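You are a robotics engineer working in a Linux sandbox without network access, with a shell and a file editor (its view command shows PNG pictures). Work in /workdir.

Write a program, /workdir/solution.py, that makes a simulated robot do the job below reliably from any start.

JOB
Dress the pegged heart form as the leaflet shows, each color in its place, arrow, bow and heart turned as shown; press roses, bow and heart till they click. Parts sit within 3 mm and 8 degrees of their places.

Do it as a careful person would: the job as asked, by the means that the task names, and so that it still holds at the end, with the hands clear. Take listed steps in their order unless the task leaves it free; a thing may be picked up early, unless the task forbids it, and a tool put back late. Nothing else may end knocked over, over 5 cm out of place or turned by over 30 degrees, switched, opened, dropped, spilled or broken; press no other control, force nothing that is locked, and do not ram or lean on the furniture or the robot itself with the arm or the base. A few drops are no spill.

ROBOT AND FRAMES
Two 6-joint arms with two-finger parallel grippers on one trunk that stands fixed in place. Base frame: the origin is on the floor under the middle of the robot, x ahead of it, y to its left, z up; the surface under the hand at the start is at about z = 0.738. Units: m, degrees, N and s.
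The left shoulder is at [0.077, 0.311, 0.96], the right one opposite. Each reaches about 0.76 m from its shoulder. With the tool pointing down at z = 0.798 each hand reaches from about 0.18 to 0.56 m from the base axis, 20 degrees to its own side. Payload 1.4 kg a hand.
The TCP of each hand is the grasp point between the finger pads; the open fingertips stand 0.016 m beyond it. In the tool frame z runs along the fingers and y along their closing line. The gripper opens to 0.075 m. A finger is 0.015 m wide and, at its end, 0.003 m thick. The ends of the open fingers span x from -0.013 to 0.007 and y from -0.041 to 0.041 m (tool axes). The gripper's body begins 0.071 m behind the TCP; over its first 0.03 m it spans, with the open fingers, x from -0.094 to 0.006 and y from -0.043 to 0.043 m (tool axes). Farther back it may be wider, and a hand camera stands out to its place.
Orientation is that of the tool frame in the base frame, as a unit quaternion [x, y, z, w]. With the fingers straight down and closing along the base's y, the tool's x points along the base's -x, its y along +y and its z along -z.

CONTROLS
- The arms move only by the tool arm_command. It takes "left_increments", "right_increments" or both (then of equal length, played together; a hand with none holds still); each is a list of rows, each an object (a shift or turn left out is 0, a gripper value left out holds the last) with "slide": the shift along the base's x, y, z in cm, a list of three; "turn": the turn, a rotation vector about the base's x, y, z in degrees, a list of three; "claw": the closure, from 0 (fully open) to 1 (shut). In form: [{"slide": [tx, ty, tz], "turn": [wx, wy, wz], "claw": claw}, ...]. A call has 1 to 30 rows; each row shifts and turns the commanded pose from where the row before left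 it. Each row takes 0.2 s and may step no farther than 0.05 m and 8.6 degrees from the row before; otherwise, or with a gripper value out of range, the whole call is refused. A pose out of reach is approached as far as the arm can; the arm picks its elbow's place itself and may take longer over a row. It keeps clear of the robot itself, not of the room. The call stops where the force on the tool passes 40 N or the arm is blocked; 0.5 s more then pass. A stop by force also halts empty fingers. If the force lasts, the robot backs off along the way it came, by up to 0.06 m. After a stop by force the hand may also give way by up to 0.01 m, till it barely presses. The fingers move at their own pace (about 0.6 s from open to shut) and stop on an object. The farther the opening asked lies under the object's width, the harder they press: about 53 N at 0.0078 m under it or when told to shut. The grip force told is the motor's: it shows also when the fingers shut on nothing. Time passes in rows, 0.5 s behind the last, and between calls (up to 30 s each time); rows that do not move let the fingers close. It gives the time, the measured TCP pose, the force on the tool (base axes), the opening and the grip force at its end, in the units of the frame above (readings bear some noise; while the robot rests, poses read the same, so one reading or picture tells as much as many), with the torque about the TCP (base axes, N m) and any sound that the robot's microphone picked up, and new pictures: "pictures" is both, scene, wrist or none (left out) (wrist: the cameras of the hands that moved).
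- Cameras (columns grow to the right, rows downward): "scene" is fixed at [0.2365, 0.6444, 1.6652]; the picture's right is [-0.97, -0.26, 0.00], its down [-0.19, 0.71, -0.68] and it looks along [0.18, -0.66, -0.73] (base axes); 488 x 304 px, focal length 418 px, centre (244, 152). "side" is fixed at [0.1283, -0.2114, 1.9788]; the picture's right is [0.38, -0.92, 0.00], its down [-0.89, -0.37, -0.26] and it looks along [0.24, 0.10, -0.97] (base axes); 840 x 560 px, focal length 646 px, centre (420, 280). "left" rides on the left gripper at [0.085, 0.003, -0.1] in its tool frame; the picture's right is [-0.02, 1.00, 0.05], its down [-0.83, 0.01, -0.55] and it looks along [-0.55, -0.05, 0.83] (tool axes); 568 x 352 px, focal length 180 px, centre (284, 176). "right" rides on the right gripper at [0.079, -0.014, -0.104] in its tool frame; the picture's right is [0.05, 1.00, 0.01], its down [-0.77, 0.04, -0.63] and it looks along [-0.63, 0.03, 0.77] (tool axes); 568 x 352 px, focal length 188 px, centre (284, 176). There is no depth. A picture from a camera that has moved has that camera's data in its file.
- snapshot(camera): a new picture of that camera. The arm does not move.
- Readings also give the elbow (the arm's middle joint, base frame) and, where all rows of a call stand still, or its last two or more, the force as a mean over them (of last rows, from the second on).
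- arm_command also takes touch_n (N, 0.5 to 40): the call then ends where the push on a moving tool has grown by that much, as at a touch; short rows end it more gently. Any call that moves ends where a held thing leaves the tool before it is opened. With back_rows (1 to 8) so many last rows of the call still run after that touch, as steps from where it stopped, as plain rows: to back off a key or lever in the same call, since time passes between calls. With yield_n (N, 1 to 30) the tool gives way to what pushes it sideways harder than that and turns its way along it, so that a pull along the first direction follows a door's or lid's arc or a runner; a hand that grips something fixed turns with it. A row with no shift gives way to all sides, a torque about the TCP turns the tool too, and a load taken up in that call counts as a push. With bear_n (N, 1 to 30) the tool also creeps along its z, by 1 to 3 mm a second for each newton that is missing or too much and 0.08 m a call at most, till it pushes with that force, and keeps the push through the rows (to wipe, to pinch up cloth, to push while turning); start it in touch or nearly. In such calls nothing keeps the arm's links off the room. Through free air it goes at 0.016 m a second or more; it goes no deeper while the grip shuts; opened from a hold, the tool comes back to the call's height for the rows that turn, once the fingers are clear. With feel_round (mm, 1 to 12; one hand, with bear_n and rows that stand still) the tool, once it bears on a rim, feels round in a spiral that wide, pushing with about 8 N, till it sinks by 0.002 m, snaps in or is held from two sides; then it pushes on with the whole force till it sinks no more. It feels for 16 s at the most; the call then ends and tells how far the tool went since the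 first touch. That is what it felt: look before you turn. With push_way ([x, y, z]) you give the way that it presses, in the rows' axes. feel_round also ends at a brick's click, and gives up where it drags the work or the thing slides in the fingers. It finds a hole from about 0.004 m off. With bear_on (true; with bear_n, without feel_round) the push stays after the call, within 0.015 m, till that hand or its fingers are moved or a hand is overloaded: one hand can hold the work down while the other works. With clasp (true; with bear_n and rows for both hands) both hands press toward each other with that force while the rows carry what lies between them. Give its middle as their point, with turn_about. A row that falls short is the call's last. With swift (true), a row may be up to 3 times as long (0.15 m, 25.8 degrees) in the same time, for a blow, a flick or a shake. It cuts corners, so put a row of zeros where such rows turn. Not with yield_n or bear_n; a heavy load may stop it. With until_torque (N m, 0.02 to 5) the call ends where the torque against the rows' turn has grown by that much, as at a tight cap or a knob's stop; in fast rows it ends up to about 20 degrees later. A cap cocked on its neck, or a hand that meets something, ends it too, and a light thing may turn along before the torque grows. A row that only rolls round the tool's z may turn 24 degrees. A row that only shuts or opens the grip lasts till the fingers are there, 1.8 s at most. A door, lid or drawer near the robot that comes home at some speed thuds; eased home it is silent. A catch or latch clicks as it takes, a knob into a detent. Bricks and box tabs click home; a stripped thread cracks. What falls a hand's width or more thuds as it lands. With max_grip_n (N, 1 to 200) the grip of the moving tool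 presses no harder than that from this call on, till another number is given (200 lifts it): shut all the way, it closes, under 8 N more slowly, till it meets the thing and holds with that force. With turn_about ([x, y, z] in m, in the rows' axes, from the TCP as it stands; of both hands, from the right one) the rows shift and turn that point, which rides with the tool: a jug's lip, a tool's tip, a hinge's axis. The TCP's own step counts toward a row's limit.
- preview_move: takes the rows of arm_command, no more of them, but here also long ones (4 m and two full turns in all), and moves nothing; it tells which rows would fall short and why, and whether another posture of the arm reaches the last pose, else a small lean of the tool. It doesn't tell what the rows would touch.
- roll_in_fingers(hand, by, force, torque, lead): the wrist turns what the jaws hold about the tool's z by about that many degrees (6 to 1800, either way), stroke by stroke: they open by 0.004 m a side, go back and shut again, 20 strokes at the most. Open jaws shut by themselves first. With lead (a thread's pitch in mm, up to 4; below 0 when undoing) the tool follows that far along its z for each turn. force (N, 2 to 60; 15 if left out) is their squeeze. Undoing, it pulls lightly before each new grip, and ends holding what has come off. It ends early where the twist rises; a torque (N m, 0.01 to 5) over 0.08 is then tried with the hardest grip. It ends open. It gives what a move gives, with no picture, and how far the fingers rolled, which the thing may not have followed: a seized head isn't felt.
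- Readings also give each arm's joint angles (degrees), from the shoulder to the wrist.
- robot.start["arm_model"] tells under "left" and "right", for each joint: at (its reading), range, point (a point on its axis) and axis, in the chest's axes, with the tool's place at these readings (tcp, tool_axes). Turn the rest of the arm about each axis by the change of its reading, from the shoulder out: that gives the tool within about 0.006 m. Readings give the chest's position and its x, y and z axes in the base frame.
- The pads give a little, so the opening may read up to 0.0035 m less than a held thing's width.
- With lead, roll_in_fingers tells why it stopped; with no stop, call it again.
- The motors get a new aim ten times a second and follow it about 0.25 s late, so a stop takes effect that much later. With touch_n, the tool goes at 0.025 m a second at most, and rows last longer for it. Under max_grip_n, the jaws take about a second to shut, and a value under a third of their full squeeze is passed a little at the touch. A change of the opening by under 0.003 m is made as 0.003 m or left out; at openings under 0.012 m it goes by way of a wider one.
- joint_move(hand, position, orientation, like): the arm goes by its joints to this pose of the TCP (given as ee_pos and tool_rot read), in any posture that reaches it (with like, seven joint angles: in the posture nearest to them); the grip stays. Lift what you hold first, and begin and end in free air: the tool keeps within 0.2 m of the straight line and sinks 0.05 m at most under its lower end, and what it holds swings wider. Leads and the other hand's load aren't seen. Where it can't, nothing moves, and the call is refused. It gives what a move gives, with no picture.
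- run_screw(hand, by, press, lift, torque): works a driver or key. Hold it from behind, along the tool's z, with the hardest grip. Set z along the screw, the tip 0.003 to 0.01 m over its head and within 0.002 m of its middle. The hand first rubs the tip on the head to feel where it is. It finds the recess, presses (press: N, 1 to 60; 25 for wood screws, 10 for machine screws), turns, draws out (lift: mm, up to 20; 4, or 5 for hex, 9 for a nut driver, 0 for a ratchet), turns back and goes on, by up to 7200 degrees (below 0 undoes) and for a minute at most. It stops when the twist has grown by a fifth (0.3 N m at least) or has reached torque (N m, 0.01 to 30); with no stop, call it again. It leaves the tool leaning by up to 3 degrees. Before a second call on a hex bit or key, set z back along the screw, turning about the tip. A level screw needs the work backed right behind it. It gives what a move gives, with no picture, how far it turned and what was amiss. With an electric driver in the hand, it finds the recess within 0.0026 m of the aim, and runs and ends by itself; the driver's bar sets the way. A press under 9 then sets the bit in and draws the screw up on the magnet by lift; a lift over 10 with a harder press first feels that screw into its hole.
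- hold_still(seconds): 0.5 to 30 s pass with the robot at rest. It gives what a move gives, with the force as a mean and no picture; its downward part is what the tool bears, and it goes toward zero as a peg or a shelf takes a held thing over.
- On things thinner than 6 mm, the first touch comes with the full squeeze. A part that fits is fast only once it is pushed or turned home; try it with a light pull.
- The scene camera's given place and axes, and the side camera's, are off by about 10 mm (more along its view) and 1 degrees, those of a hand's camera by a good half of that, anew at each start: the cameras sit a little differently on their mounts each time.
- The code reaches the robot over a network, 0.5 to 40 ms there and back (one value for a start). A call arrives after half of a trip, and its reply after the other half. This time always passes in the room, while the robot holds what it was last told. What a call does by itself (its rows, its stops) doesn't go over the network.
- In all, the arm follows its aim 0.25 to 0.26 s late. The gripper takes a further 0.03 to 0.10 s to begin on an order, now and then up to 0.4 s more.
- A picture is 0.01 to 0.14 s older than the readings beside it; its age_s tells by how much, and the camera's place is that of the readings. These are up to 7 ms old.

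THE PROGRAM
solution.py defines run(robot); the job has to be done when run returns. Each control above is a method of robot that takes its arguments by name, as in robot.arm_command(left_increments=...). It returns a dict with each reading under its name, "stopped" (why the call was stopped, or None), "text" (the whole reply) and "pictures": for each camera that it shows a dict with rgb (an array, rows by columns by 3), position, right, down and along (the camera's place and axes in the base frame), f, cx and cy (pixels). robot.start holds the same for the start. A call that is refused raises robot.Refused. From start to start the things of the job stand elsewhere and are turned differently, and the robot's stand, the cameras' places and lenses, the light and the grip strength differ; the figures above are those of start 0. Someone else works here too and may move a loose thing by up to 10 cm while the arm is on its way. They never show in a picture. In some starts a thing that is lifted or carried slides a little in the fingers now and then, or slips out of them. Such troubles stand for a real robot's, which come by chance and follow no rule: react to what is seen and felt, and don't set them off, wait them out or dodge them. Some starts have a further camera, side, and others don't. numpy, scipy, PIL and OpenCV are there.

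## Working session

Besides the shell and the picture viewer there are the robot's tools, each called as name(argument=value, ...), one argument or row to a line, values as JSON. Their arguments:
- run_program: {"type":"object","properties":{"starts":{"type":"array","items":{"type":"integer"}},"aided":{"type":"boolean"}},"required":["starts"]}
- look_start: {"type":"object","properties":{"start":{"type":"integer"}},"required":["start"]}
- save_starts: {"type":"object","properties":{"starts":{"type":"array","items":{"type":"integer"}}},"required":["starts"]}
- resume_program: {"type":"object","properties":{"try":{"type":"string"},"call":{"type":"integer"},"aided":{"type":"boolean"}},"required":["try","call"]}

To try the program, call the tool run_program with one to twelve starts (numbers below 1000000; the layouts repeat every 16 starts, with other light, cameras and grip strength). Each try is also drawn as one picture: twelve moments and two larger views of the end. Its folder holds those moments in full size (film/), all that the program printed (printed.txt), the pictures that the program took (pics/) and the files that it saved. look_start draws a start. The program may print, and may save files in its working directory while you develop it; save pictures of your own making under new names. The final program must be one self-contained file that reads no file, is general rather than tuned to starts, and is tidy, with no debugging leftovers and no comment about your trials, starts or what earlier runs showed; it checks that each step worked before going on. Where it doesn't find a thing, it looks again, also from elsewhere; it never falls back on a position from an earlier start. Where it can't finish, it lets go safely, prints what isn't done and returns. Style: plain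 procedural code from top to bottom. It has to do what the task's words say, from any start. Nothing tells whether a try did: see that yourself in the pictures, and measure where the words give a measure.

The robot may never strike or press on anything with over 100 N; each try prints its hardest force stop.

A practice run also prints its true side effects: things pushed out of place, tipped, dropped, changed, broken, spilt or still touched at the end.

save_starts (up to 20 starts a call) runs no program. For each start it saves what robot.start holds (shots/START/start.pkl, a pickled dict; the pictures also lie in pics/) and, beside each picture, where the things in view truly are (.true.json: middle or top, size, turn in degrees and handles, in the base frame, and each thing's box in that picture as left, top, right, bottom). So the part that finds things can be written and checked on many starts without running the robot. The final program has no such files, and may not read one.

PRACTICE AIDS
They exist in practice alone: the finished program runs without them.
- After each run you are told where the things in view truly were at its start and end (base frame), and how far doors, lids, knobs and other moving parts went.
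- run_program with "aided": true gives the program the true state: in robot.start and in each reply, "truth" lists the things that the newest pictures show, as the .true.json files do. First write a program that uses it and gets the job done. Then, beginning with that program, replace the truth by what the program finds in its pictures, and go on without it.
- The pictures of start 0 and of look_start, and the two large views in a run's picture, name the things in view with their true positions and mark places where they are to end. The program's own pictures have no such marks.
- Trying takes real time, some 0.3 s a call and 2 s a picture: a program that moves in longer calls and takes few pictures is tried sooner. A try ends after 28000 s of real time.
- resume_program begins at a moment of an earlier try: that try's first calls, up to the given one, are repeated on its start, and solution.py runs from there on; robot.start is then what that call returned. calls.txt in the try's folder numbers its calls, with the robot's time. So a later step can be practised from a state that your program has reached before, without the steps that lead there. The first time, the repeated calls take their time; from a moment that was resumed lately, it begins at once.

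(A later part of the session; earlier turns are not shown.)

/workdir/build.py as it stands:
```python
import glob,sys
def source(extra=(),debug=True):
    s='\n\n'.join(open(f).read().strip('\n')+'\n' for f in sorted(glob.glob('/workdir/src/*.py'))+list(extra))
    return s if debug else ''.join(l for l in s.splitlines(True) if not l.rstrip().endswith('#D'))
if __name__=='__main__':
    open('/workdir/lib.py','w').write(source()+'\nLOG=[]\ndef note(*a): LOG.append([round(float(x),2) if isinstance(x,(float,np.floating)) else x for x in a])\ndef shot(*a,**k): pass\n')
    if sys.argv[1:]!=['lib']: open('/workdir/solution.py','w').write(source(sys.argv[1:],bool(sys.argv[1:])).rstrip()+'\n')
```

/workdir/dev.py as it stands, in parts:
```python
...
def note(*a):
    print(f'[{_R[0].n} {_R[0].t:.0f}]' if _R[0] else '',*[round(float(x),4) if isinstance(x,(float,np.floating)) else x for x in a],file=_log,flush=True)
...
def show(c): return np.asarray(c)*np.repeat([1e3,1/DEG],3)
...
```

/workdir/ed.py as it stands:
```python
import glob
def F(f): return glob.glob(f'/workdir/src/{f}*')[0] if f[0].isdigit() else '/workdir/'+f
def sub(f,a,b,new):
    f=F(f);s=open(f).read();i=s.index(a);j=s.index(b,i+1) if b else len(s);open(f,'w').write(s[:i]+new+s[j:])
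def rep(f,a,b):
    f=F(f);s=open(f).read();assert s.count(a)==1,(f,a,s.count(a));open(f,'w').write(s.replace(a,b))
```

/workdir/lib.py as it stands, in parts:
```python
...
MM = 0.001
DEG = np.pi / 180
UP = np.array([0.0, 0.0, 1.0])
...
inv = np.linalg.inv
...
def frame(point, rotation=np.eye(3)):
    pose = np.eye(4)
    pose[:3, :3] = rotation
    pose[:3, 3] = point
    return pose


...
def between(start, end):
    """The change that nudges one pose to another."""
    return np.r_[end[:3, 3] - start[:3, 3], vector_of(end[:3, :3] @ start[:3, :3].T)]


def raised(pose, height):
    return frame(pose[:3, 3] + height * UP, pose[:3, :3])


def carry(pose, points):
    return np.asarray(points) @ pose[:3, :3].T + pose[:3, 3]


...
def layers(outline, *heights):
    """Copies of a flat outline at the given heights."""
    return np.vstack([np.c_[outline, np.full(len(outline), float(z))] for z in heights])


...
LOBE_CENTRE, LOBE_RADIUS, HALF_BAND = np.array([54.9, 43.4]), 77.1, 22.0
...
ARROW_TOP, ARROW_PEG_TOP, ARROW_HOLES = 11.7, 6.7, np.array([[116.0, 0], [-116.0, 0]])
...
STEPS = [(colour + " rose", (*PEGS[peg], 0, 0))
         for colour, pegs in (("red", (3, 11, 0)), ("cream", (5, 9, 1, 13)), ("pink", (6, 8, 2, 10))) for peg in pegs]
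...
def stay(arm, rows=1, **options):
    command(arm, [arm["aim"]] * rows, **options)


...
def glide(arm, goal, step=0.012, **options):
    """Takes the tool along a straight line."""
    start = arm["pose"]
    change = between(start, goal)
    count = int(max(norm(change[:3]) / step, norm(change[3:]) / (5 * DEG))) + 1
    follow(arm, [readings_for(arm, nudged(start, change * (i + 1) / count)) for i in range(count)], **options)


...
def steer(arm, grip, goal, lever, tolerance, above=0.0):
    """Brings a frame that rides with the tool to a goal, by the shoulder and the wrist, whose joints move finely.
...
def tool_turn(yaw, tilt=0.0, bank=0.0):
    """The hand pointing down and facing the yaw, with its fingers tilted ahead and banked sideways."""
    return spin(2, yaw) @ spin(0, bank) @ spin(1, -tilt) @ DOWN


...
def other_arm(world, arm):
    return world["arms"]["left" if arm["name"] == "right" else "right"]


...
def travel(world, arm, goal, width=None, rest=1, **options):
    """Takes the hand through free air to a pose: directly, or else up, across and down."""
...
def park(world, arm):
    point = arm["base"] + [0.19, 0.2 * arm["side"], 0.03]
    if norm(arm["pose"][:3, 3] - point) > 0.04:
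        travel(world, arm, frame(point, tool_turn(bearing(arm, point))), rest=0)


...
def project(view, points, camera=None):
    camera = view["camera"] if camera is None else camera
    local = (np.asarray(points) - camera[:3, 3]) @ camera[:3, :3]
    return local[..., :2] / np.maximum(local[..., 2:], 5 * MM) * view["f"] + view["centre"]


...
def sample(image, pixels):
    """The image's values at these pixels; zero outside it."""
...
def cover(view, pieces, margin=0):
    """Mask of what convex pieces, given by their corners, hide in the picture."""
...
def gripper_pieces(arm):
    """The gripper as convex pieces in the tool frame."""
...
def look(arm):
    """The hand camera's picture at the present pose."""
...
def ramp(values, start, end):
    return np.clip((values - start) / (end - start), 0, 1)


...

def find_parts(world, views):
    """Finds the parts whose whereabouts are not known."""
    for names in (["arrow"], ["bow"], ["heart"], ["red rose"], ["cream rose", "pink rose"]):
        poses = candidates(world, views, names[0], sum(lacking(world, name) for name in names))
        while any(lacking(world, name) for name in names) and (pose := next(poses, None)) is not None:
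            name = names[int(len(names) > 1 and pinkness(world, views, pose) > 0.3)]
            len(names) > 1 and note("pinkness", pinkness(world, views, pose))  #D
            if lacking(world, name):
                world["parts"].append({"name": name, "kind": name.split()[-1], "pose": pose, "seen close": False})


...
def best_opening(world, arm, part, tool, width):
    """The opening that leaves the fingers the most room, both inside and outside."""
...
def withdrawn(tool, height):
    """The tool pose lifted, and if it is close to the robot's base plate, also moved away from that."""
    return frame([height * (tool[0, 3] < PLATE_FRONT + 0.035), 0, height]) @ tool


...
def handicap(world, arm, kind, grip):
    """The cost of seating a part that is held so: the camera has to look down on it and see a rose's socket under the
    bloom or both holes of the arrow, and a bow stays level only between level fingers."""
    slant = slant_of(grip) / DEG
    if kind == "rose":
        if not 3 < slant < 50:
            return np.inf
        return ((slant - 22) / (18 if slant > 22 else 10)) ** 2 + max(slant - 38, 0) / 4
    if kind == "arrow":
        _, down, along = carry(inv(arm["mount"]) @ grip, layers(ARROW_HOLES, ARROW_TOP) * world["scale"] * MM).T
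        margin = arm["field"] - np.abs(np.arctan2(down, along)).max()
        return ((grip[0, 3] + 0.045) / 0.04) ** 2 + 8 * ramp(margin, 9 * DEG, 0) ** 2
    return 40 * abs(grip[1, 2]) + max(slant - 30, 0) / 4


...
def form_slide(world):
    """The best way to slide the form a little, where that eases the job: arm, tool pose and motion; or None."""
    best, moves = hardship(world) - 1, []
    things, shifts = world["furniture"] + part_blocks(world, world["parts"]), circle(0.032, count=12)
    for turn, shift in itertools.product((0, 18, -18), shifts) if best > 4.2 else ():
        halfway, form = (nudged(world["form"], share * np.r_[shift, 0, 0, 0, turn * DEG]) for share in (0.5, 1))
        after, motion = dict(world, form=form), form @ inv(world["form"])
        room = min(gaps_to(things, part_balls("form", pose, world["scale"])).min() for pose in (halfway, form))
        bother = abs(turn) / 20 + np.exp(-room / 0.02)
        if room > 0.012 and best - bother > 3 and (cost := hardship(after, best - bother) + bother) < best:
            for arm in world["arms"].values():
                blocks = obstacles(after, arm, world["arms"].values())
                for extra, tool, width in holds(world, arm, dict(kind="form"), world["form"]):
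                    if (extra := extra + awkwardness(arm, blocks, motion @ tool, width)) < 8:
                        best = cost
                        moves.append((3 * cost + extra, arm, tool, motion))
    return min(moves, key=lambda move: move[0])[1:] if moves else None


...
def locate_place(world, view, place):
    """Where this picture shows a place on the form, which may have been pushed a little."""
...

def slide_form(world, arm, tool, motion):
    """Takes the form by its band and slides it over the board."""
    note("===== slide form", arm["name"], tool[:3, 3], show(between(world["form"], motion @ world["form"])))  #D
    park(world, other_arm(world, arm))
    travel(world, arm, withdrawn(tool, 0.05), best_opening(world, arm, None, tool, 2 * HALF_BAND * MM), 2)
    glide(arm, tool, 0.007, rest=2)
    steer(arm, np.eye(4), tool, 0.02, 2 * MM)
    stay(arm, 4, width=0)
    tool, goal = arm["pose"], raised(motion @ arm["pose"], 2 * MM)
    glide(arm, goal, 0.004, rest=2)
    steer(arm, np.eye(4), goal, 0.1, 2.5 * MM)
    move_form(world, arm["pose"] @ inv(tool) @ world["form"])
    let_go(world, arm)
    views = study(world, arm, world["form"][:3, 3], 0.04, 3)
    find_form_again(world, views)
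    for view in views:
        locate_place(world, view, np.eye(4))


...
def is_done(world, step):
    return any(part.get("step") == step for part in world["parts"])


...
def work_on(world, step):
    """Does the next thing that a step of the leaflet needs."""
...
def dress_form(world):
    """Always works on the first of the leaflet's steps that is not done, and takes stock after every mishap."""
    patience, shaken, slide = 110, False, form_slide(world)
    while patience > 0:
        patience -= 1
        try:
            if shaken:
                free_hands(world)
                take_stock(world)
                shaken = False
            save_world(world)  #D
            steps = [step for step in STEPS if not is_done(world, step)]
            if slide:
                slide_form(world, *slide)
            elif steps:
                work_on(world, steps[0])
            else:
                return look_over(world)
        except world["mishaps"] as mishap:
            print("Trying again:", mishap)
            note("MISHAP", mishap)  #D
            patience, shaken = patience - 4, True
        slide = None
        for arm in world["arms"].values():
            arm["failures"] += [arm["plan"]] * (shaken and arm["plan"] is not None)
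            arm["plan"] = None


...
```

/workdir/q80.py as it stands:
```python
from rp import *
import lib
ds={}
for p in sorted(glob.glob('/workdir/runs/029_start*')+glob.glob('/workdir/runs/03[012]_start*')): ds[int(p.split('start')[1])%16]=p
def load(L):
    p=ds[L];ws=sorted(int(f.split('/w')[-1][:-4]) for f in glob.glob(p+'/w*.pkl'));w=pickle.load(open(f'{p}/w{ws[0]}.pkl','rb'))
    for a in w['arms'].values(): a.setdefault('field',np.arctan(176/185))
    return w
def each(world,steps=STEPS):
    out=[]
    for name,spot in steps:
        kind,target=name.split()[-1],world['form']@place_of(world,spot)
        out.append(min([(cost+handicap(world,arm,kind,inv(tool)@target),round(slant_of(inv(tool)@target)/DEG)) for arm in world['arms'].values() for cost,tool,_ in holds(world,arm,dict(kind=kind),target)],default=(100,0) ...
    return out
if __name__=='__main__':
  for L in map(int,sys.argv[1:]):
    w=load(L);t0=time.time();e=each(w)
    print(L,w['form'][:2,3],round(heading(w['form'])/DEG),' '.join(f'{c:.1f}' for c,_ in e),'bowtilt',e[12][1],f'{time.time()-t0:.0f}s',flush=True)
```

```bash
cd /workdir && cat > q85.py <<'E'
from q80 import *
for L in (10,15,3):
  w=load(L)
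  for a in w['arms'].values():
    a['width']=0.0164
    view=dict(rgb=np.zeros((352,568,3)),f=185,centre=np.array([284,176.]),camera=a['mount'])
    free=~cover(view,gripper_pieces(a),2);d=cv2.distanceTransform(np.uint8(free),cv2.DIST_L2,3)
    print(L,a['name'],a['mount'][:3,3]*1000)
    for x in (0,25,45,65):
      s=f'  x{x}'
      for tilt in range(-20,25,5):
        t=tilt*DEG
        tool=frame(np.array([-x*MM,0,3.5*MM+7*MM*abs(np.sin(t))])+UP*15*MM*np.cos(t),tool_turn(0,t));grip=inv(tool)
        px=project(view,carry(grip,layers(ARROW_HOLES,ARROW_TOP)*MM))
        s+=f" {tilt}:{np.round(sample(d,px[:,None])[:,0]).astype(int)}"
      print(s,round(grip[0,3]*1000))
E
PYTHONPATH=. python3 build.py lib && PYTHONPATH=. python3 q85.py
```

```text
Traceback (most recent call last):
  File "/workdir/q85.py", line 1, in <module>
    from q80 import *
  File "/workdir/q80.py", line 1, in <module>
    from rp import *
  File "/workdir/rp.py", line 1, in <module>
    from W import *
  File "/workdir/W.py", line 1, in <module>
    from lib import *
  File "/workdir/lib.py", line 8, in <module>
    import cv2
ModuleNotFoundError: No module named 'cv2'
```

```bash
cd /workdir && echo $PYTHONPATH; python3 q85.py
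```

```text
10 left [  82.12    3.34 -110.4 ]
  x0 -20:[0 0] -15:[0 0] -10:[0 0] -5:[0 0] 0:[0 0] 5:[4 0] 10:[6 0] 15:[7 0] 20:[6 0] 7
  x25 -20:[  0 126] -15:[0 0] -10:[0 0] -5:[0 0] 0:[0 0] 5:[0 0] 10:[4 0] 15:[6 0] 20:[6 0] -17
  x45 -20:[ 0 88] -15:[ 0 92] -10:[ 0 94] -5:[ 0 96] 0:[ 0 96] 5:[ 0 96] 10:[ 0 94] 15:[ 6 91] 20:[ 6 85] -35
  x65 -20:[ 0 55] -15:[ 0 57] -10:[ 0 57] -5:[ 0 57] 0:[ 0 57] 5:[ 0 55] 10:[ 0 53] 15:[ 4 51] 20:[ 6 47] -54
10 right [  78.42  -14.67 -103.22]
  x0 -20:[0 0] -15:[0 0] -10:[0 0] -5:[0 0] 0:[0 0] 5:[0 0] 10:[0 0] 15:[0 0] 20:[0 0] 7
  x25 -20:[  0 122] -15:[  0 129] -10:[  0 136] -5:[  0 143] 0:[0 0] 5:[0 0] 10:[0 0] 15:[0 0] 20:[0 0] -17
  x45 -20:[ 0 87] -15:[ 0 90] -10:[ 0 92] -5:[ 0 94] 0:[ 0 95] 5:[ 0 95] 10:[ 0 94] 15:[ 0 92] 20:[ 0 88] -35
  x65 -20:[ 0 55] -15:[ 0 56] -10:[ 0 56] -5:[ 0 56] 0:[ 0 55] 5:[ 0 54] 10:[ 0 52] 15:[ 0 49] 20:[ 0 45] -54
15 left [ 83.34  11.46 -99.76]
  x0 -20:[0 0] -15:[0 0] -10:[0 0] -5:[0 0] 0:[0 0] 5:[1 0] 10:[1 0] 15:[0 0] 20:[0 0] 7
  x25 -20:[  0 128] -15:[  0 135] -10:[  0 142] -5:[0 0] 0:[0 0] 5:[0 0] 10:[0 0] 15:[0 0] 20:[0 0] -17
  x45 -20:[ 0 90] -15:[ 0 93] -10:[ 0 95] -5:[ 0 96] 0:[ 0 96] 5:[ 0 95] 10:[ 0 93] 15:[ 0 89] 20:[ 0 83] -35
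  x65 -20:[ 0 56] -15:[ 0 57] -10:[ 0 57] -5:[ 0 57] 0:[ 0 55] 5:[ 0 54] 10:[ 0 51] 15:[ 0 48] 20:[ 0 43] -54
15 right [ 82.38  -1.4  -96.47]
  x0 -20:[0 0] -15:[0 0] -10:[0 0] -5:[8 0] 0:[8 0] 5:[8 0] 10:[8 0] 15:[8 0] 20:[8 0] 7
  x25 -20:[  0 133] -15:[  0 141] -10:[0 0] -5:[0 0] 0:[6 0] 5:[8 0] 10:[8 0] 15:[8 0] 20:[8 0] -17
  x45 -20:[ 0 93] -15:[ 0 96] -10:[ 0 99] -5:[  0 101] 0:[  0 101] 5:[  8 100] 10:[ 8 98] 15:[ 8 94] 20:[ 7 88] -35
  x65 -20:[ 0 58] -15:[ 0 59] -10:[ 0 60] -5:[ 0 60] 0:[ 0 58] 5:[ 5 57] 10:[ 8 55] 15:[ 8 51] 20:[ 8 47] -54
3 left [  77.82    5.04 -101.61]
  x0 -20:[0 0] -15:[0 0] -10:[0 0] -5:[0 0] 0:[6 0] 5:[7 0] 10:[7 0] 15:[7 0] 20:[6 0] 7
  x25 -20:[  0 120] -15:[  0 127] -10:[  0 133] -5:[  0 139] 0:[  0 143] 5:[  5 146] 10:[  6 148] 15:[  6 148] 20:[  6 145] -17
  x45 -20:[ 0 87] -15:[ 0 90] -10:[ 0 92] -5:[ 0 94] 0:[ 0 95] 5:[ 0 95] 10:[ 6 93] 15:[ 6 91] 20:[ 6 86] -35
  x65 -20:[ 0 55] -15:[ 0 57] -10:[ 0 57] -5:[ 0 58] 0:[ 0 57] 5:[ 0 56] 10:[ 5 54] 15:[ 6 51] 20:[ 6 48] -54
3 right [  82.     -9.05 -113.49]
  x0 -20:[  0 145] -15:[  0 156] -10:[0 0] -5:[0 0] 0:[0 0] 5:[1 0] 10:[3 0] 15:[3 0] 20:[3 0] 7
  x25 -20:[  0 105] -15:[  0 110] -10:[  0 115] -5:[  0 120] 0:[  0 124] 5:[  0 126] 10:[  0 127] 15:[  3 127] 20:[  2 124] -17
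  x45 -20:[ 0 76] -15:[ 0 78] -10:[ 0 80] -5:[ 0 82] 0:[ 0 82] 5:[ 0 82] 10:[ 0 80] 15:[ 2 78] 20:[ 2 74] -35
  x65 -20:[ 0 49] -15:[ 0 50] -10:[ 0 50] -5:[ 0 50] 0:[ 0 49] 5:[ 0 48] 10:[ 0 47] 15:[ 0 44] 20:[ 2 41] -54
```

```bash
cd /workdir && grep -H "form again" runs/029*/log.txt runs/03*/log.txt | cut -c1-150; ls runs/033_start2027 | grep -v "^s[0-9]\|^w[0-9]"; cat runs/033_start2027/printed.txt | tail -5
```

```text
runs/029_start164/log.txt:[483 989] form again 0.2948 [  -1.87    2.04 -762.82    0.      0.      0.  ]
runs/029_start168/log.txt:[477 967] form again 0.268 [  -0.94    2.12 -776.48    0.      0.      0.  ]
runs/030_start326/log.txt:[113 247] form again 0.6989 [   1.47   -1.1  -765.26    0.      0.     -0.  ]
runs/030_start330/log.txt:[429 886] form again 0.2806 [  -0.28   -1.27 -767.16    0.      0.     -0.  ]
runs/030_start331/log.txt:[163 319] form again 0.504 [ -45.1   -23.76 -768.42    0.      0.      3.  ]
runs/030_start333/log.txt:[112 234] form again 0.6902 [  -2.19    0.17 -761.75    0.      0.     -1.5 ]
runs/031_start1603/log.txt:[252 505] form again 0.3531 [   1.7    -0.54 -770.59    0.      0.     -0.  ]
runs/031_start1603/log.txt:[512 1072] form again 0.3625 [  -0.65    0.71 -770.59    0.      0.      0.  ]
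runs/031_start1603/log.txt:[772 1604] form again 0.3691 [   1.33    1.85 -770.59    0.      0.      0.  ]
runs/031_start1606/log.txt:[113 241] form again 0.493 [   0.88   -0.98 -764.85    0.      0.     -0.  ]
runs/031_start1606/log.txt:[613 1341] form again 0.2124 [   2.95    0.46 -764.85    0.      0.      0.  ]
runs/031_start1608/log.txt:[797 1622] form again 0.1813 [  -1.52   -2.41 -776.9     0.      0.      0.  ]
runs/031_start1610/log.txt:[410 803] form again 0.2154 [  14.51    5.25 -765.89    0.      0.     -7.5 ]
runs/031_start1613/log.txt:[114 233] form again 0.5168 [  -3.98    1.63 -762.59    0.      0.     -1.5 ]
runs/031_start334/log.txt:[383 754] form again 0.2575 [   1.04   -2.32 -765.84    0.      0.     -0.  ]
runs/031_start334/log.txt:[445 866] form again 0.2688 [   1.04   -2.32 -765.84    0.      0.     -0.  ]
runs/031_start334/log.txt:[511 988] form again 0.2693 [   1.04   -2.32 -765.84    0.      0.     -0.  ]
runs/031_start334/log.txt:[577 1108] form again 0.2712 [   1.04   -2.32 -765.84    0.      0.     -0.  ]
runs/031_start334/log.txt:[645 1239] form again 0.2718 [   1.04   -2.32 -765.84    0.      0.     -0.  ]
runs/031_start334/log.txt:[721 1389] form again 0.2653 [   1.04   -2.32 -765.84    0.      0.     -0.  ]
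runs/031_start334/log.txt:[817 1590] form again 0.2624 [   1.04   -2.32 -765.84    0.      0.     -0.  ]
runs/031_start334/log.txt:[881 1704] form again 0.2761 [   1.04   -2.32 -765.84    0.      0.     -0.  ]
runs/031_start334/log.txt:[937 1805] form again 0.2721 [   1.04   -2.32 -765.84    0.      0.     -0.  ]
runs/032_start1606/log.txt:[113 241] form again 0.5041 [   2.56   -0.94 -764.13    0.      0.     -0.  ]
runs/032_start1606/log.txt:[663 1405] form again 0.2118 [   1.89   -1.56 -764.13    0.      0.      0.  ]
runs/032_start2011/log.txt:[301 615] form again 0.3633 [  -0.81   -2.82 -770.21    0.      0.      0.  ]
runs/032_start2011/log.txt:[376 784] form again 0.3516 [  -0.81   -2.82 -770.21    0.      0.      0.  ]
runs/032_start2011/log.txt:[450 955] form again 0.3771 [  -0.81   -2.82 -770.21    0.      0.      0.  ]
runs/032_start2011/log.txt:[524 1131] form again 0.3595 [  -0.81   -2.82 -770.21    0.      0.      0.  ]
runs/033_start1606/log.txt:[108 234] form again 0.4773 [  -2.06    1.05 -764.9     0.      0.      0.  ]
runs/033_start1610/log.txt:[449 909] form again 0.2001 [  -0.41   -3.35 -767.      0.      0.      0.  ]
runs/033_start1610/log.txt:[524 1050] form again 0.1972 [  -0.41   -3.35 -767.      0.      0.      0.  ]
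runs/033_start2006/log.txt:[109 240] form again 0.6344 [  -0.09    1.23 -765.46    0.      0.     -0.  ]
runs/033_start2010/log.txt:[536 1161] form again 0.1799 [  -1.18   -0.88 -767.38    0.      0.     -0.  ]
runs/033_start2011/log.txt:[112 235] form again 0.5682 [   0.37    0.98 -769.58    0.      0.     -0.  ]
runs/033_start2012/log.txt:[210 430] form again 0.5376 [  -1.73   -0.86 -764.66    0.      0.      0.  ]
runs/033_start2012/log.txt:[284 600] form again 0.5293 [  -1.73   -0.86 -764.66    0.      0.      0.  ]
runs/033_start2012/log.txt:[362 780] form again 0.5253 [  -1.73   -0.86 -764.66    0.      0.      0.  ]
runs/033_start2012/log.txt:[433 958] form again 0.5385 [  -1.73   -0.86 -764.66    0.      0.      0.  ]
runs/033_start2012/log.txt:[506 1128] form again 0.5383 [  -1.73   -0.86 -764.66    0.      0.      0.  ]
runs/033_start2012/log.txt:[577 1294] form again 0.5281 [  -1.73   -0.86 -764.66    0.      0.      0.  ]
runs/033_start2012/log.txt:[656 1478] form again 0.5223 [  -1.73   -0.86 -764.66    0.      0.      0.  ]
runs/033_start2013/log.txt:[108 229] form again 0.6253 [  -3.65    0.02 -763.87    0.      0.     -1.5 ]
runs/033_start2022/log.txt:[108 240] form again 0.5813 [   0.76    0.08 -764.36    0.      0.      0.  ]
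runs/033_start2027/log.txt:[107 230] form again 0.58 [ -36.78  -52.49 -769.53    0.      0.     -0.  ]
calls.pkl
calls.txt
film
film.png
log.txt
pics
printed.txt
solution.py
The form is dressed.
```

```bash
cd /workdir && cp -r src src_v8 && cat > e50.py <<'E'
from ed import *
rep('60','''        return ((grip[0, 3] + 0.045) / 0.04) ** 2 + 8 * ramp(margin, 9 * DEG, 0) ** 2
''','''        return ((grip[0, 3] + 0.045) / 0.04) ** 2 + 8 * ramp(margin, 9 * DEG, 0) ** 2 + (min(slant - 2, 0) / 6) ** 2
''')
rep('60','bloom or both holes of the arrow,','bloom or both ends of the arrow,')
rep('60','''moves.append((3 * cost + extra, arm, tool, motion))''','''moves.append((3 * cost + extra, arm, inv(world["form"]) @ tool, motion))''')
rep('60','''where that eases the job: arm, tool pose and motion; or None.''','''where that eases the job: arm, hold and motion; or None.''')
sub('70','def slide_form','    tool, goal = arm["pose"], raised(motion','''def slide_form(world, arm, hold, motion):
    """Takes the form by its band and slides it over the board."""
    tool, width = world["form"] @ hold, 2 * HALF_BAND * world["scale"] * MM
    note("===== slide form", arm["name"], tool[:3, 3], show(between(world["form"], motion @ world["form"])))  #D
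    park(world, other_arm(world, arm))
    arm["plan"] = tool
    travel(world, arm, withdrawn(tool, 0.05), best_opening(world, arm, None, tool, width), 2, picture=True)
    tool = locate_place(world, look(arm), hold)
    glide(arm, tool, 0.007, rest=2)
    steer(arm, np.eye(4), tool, 0.02, 2 * MM)
    stay(arm, 4, width=0)
    note("band", arm["width"], width)  #D
    if abs(arm["width"] - width) > 7 * MM:
        raise RuntimeError("the fingers did not close on the form")
    world["may slide"] = False
''')
rep('80','''    patience, shaken, slide = 110, False, form_slide(world)
''','''    patience, shaken = 110, False
''')
rep('80','''            steps = [step for step in STEPS if not is_done(world, step)]
            if slide:
                slide_form(world, *slide)
            elif steps:
                work_on(world, steps[0])
            else:
                return look_over(world)
''','''            if world["may slide"] and (slide := form_slide(world)):
                slide_form(world, *slide)
            world["may slide"] = False
            steps = [step for step in STEPS if not is_done(world, step)]
            if not steps:
                return look_over(world)
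            work_on(world, steps[0])
''')
rep('80','''        slide = None
''','')
rep('80','''    find_parts(world, views)


def look_over''','''    find_parts(world, views)
    world["may slide"] = True


def look_over''')
E
python3 e50.py && python3 build.py dev.py && grep -n "slide form" -A3 runs/033_start{2006,2011,2013,2022}/log.txt | head -20; (timeout 500 python3 q72.py 10 3 & timeout 500 python3 q72.py 15 4; wait)
```

```text
runs/033_start2006/log.txt:34:[90 173] ===== slide form right [ 0.42 -0.05  0.77] [-32.   0.   0.   0.   0. -18.]
runs/033_start2006/log.txt-35-[95 217] steered 0 [0.   0.15 0.   0.81 0.75 0.06]
runs/033_start2006/log.txt-36-[101 227] steered 4 [0.   0.9  0.   0.33 0.91 0.12]
runs/033_start2006/log.txt-37-[109 240] form again 0.6344 [  -0.09    1.23 -765.46    0.      0.     -0.  ]
--
runs/033_start2011/log.txt:34:[90 161] ===== slide form right [ 0.41 -0.09  0.77] [-27.71 -16.     0.     0.     0.     0.  ]
runs/033_start2011/log.txt-35-[96 207] steered 1 [0.   0.74 0.   0.38 0.38 0.23]
runs/033_start2011/log.txt-36-[104 220] steered 6 [0.   0.33 0.   0.48 0.4  0.52]
runs/033_start2011/log.txt-37-[112 235] form again 0.5682 [   0.37    0.98 -769.58    0.      0.     -0.  ]
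--
runs/033_start2013/log.txt:34:[90 160] ===== slide form right [ 0.33 -0.22  0.76] [32.  0.  0.  0.  0. -0.]
runs/033_start2013/log.txt-35-[96 205] steered 1 [0.   0.18 0.   0.21 0.1  0.06]
runs/033_start2013/log.txt-36-[100 212] steered 2 [0.   0.8  0.   0.55 0.27 0.68]
runs/033_start2013/log.txt-37-[108 229] form again 0.6253 [  -3.65    0.02 -763.87    0.      0.     -1.5 ]
--
runs/033_start2022/log.txt:34:[90 170] ===== slide form right [ 0.42 -0.05  0.77] [-32.   0.   0.   0.   0. -18.]
runs/033_start2022/log.txt-35-[95 214] steered 0 [0.   0.4  0.   0.35 0.87 0.05]
runs/033_start2022/log.txt-36-[100 222] steered 3 [0.   0.4  0.   0.77 0.69 0.25]
runs/033_start2022/log.txt-37-[108 240] form again 0.5813 [   0.76    0.08 -764.36    0.      0.      0.  ]
15: r0.6 r1.4 r2.1 c1.3 c1.4 c1.6 c2.0 p2.1 p2.2 p0.9 p1.2 >5 a2.8 b5.8 h2.0 38s
4: r1.1 r0.9 r2.5 c1.0 c1.4 c1.0 c1.8 p1.3 p2.5 p1.9 p2.0 a1.2 b5.1 h1.1 20s
10: slider[ 16. -28.  -0.] 67s r0.8 r1.5 r2.2 c1.1 c0.9 c1.3 c2.0 p1.5 p1.6 >1 p0.9 >4 p1.3 >3 a0.6 b3.7 h0.8 116s
3: r1.5 r1.4 r4.3 c0.9 c0.6 c0.6 c1.5 p1.0 p0.8 p0.8 >8 >2 p0.8 a1.3 b3.3 >4 h2.5 70s
```

```bash
cd /workdir && cat q61.py; for d in 033_start2006 033_start2011 033_start2013; do python3 q61.py $d 92 102 | cut -c1-160; done
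```

```text
from rp import *
d,lo,hi=sys.argv[1],int(sys.argv[2]),int(sys.argv[3])
for i,(n,k,r) in enumerate(calls(d)):
    if i>hi: break
    if i>=lo and 'refused' not in r:
        h=k.get('hand') or ('left' if 'left_increments' in k else 'right' if 'right_increments' in k else None)
        if h: print(i,n[:5],h,np.round(r[h+'_ee_pos'],4),r[h+'_ft_force'],r[h+'_torque'],r[h+'_joint angles'],r[h+'_gripper_width'])
92 arm_c left [0.25 0.5  0.99] [1.1, 0.7, 0.3] [0.02, 0.0, 0.0] [-46.6, 10.6, 0.0, 91.4, 77.2, 89.1, -0.1] 0.0745
93 joint right [ 0.26 -0.5   0.99] [-0.5, 1.0, -0.5] [-0.01, 0.01, -0.01] [-46.3, 11.7, 0.0, 89.6, 80.0, 88.9, 4.4] 0.0749
94 arm_c right [ 0.42 -0.05  0.81] [-0.6, 0.3, 0.3] [-0.02, -0.01, -0.01] [34.2, 41.8, 0.0, 85.3, 40.3, 82.9, -20.1] 0.0749
95 arm_c right [ 0.42 -0.05  0.76] [-2.5, -2.3, 0.2] [-0.01, -0.01, -0.02] [34.2, 46.6, 0.0, 89.2, 31.5, 82.9, -20.0] 0.0749
96 arm_c right [ 0.42 -0.05  0.76] [-1.5, -0.4, 0.0] [-0.14, -0.35, -0.04] [34.2, 46.6, 0.0, 89.2, 31.6, 83.1, -20.0] 0.0462
97 arm_c right [ 0.41 -0.02  0.76] [-0.7, 0.5, -2.6] [0.14, 0.09, 0.28] [37.6, 46.5, 0.0, 89.4, 29.5, 87.1, -0.6] 0.0462
98 arm_c right [ 0.41 -0.02  0.76] [-0.4, 0.3, -1.2] [0.06, -0.06, 0.3] [37.7, 46.5, 0.0, 89.4, 29.5, 87.4, 0.2] 0.0462
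99 arm_c right [ 0.41 -0.02  0.76] [1.3, 1.6, -1.7] [0.28, 0.01, 0.32] [37.8, 46.4, 0.0, 89.4, 29.5, 87.4, 0.2] 0.0462
100 arm_c right [ 0.4  -0.03  0.76] [-0.8, 0.6, -3.3] [0.25, 0.03, 0.23] [37.7, 46.4, 0.0, 89.4, 30.5, 87.7, 0.7] 0.0462
101 arm_c right [ 0.4  -0.03  0.76] [0.0, 0.8, -2.4] [0.42, 0.02, 0.32] [37.7, 46.4, 0.0, 89.4, 30.5, 87.8, 0.8] 0.0462
102 arm_c right [ 0.4  -0.04  0.76] [0.4, 1.0, -0.6] [0.05, -0.08, 0.04] [37.7, 46.4, 0.0, 89.4, 31.9, 91.0, 1.3] 0.0749
92 arm_c left [0.24 0.49 0.99] [1.3, 0.6, 0.0] [0.01, -0.06, 0.03] [-46.1, 11.0, 0.0, 90.7, 81.5, 90.8, -0.8] 0.075
93 joint right [ 0.25 -0.49  0.99] [-0.2, 0.2, 0.4] [-0.03, 0.0, 0.0] [-46.2, 11.1, 0.0, 90.5, 79.5, 88.0, 0.7] 0.075
94 arm_c right [ 0.4  -0.08  0.82] [0.4, -0.2, 0.3] [0.0, 0.0, -0.01] [32.3, 37.1, 0.0, 90.9, 43.7, 83.8, -21.2] 0.075
95 arm_c right [ 0.4  -0.08  0.77] [-1.7, -0.1, 0.2] [-0.01, 0.0, -0.05] [32.3, 42.5, 0.0, 94.9, 34.7, 83.9, -21.2] 0.075
96 arm_c right [ 0.4  -0.08  0.77] [-1.2, -1.0, 0.7] [0.01, -0.02, -0.04] [32.3, 42.5, 0.0, 94.9, 34.2, 83.4, -21.2] 0.075
97 arm_c right [ 0.4  -0.08  0.77] [-2.9, -1.7, 0.7] [-0.07, -0.42, 0.0] [32.4, 42.5, 0.0, 94.9, 34.2, 83.6, -21.3] 0.0433
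98 arm_c right [ 0.38 -0.09  0.77] [0.0, 1.0, 0.3] [-0.1, -0.04, 0.25] [32.4, 37.0, 0.0, 105.0, 28.0, 83.1, -22.2] 0.0433
99 arm_c right [ 0.37 -0.1   0.77] [0.8, -0.1, -0.2] [0.07, -0.11, 0.18] [32.5, 36.7, 0.0, 105.0, 29.0, 83.0, -21.7] 0.0433
100 arm_c right [ 0.37 -0.1   0.77] [1.8, 0.8, 0.3] [0.08, -0.15, 0.24] [32.5, 36.7, 0.0, 105.0, 29.1, 83.1, -21.7] 0.0433
101 arm_c right [ 0.37 -0.1   0.77] [0.5, 0.7, 0.2] [0.05, -0.27, 0.26] [32.4, 36.7, 0.0, 105.0, 29.2, 83.0, -21.7] 0.0433
102 arm_c right [ 0.37 -0.1   0.77] [1.5, -0.5, -0.1] [0.26, -0.33, 0.11] [32.4, 36.7, 0.0, 105.0, 29.2, 83.0, -21.7] 0.0433
92 arm_c left [0.25 0.49 0.99] [1.5, 0.8, -0.2] [0.03, 0.0, 0.02] [-45.9, 11.2, 0.0, 90.6, 80.2, 88.8, -3.1] 0.0748
93 joint right [ 0.26 -0.51  0.99] [0.0, 0.5, -0.1] [0.0, 0.01, 0.05] [-46.2, 10.8, 0.0, 90.4, 77.2, 90.5, -1.0] 0.0748
94 arm_c right [ 0.33 -0.21  0.81] [-0.2, 0.4, 0.6] [0.0, 0.02, 0.04] [17.3, 13.6, 0.0, 128.8, 26.5, 90.1, 1.9] 0.0748
95 arm_c right [ 0.33 -0.22  0.76] [0.5, 0.2, -0.4] [0.01, 0.05, 0.0] [17.4, 22.4, 0.0, 132.3, 14.5, 90.4, 2.0] 0.0748
96 arm_c right [ 0.33 -0.21  0.77] [0.3, 0.3, -0.5] [-0.02, 0.0, 0.04] [17.4, 21.8, 0.0, 132.3, 13.9, 90.4, 2.0] 0.0748
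97 arm_c right [ 0.33 -0.21  0.77] [-1.4, 0.5, 1.3] [-0.1, -0.01, 0.11] [17.4, 21.8, 0.0, 132.3, 13.9, 90.3, 1.8] 0.0416
98 arm_c right [ 0.35 -0.22  0.77] [0.1, 0.9, 1.5] [-0.12, 0.32, -0.06] [15.7, 26.4, 0.0, 124.7, 19.9, 89.5, 1.1] 0.0413
99 arm_c right [ 0.35 -0.22  0.77] [-1.2, 0.2, 1.8] [0.02, 0.28, -0.06] [15.7, 26.4, 0.0, 124.7, 19.7, 89.7, 1.1] 0.0413
100 arm_c right [ 0.36 -0.22  0.77] [-0.3, 0.3, -0.9] [0.13, 0.4, -0.07] [15.7, 26.3, 0.0, 124.7, 17.1, 90.4, 1.4] 0.0413
101 arm_c right [ 0.38 -0.21  0.77] [0.5, -0.1, -0.1] [0.0, 0.02, 0.01] [15.7, 26.3, 0.0, 124.7, 14.1, 91.1, 1.1] 0.0751
102 arm_c right [ 0.38 -0.21  0.82] [-0.2, 0.1, -1.1] [0.0, 0.0, 0.02] [15.8, 18.5, 0.0, 121.3, 24.9, 90.9, 1.1] 0.0751
```

```bash
cd /workdir && python3 build.py dev.py && grep -c "may slide" solution.py && python3 -c "import ast;ast.parse(open('solution.py').read());print('ok')" && df -h /workdir | tail -1; for s in 3007 3014 3009 3016 3022 3023; do echo -n "$s:$((s%16)) "; done
```

```text
4
ok
/dev/vda        252G   17G   65G  21% /
3007:15 3014:6 3009:1 3016:8 3022:14 3023:15 
```

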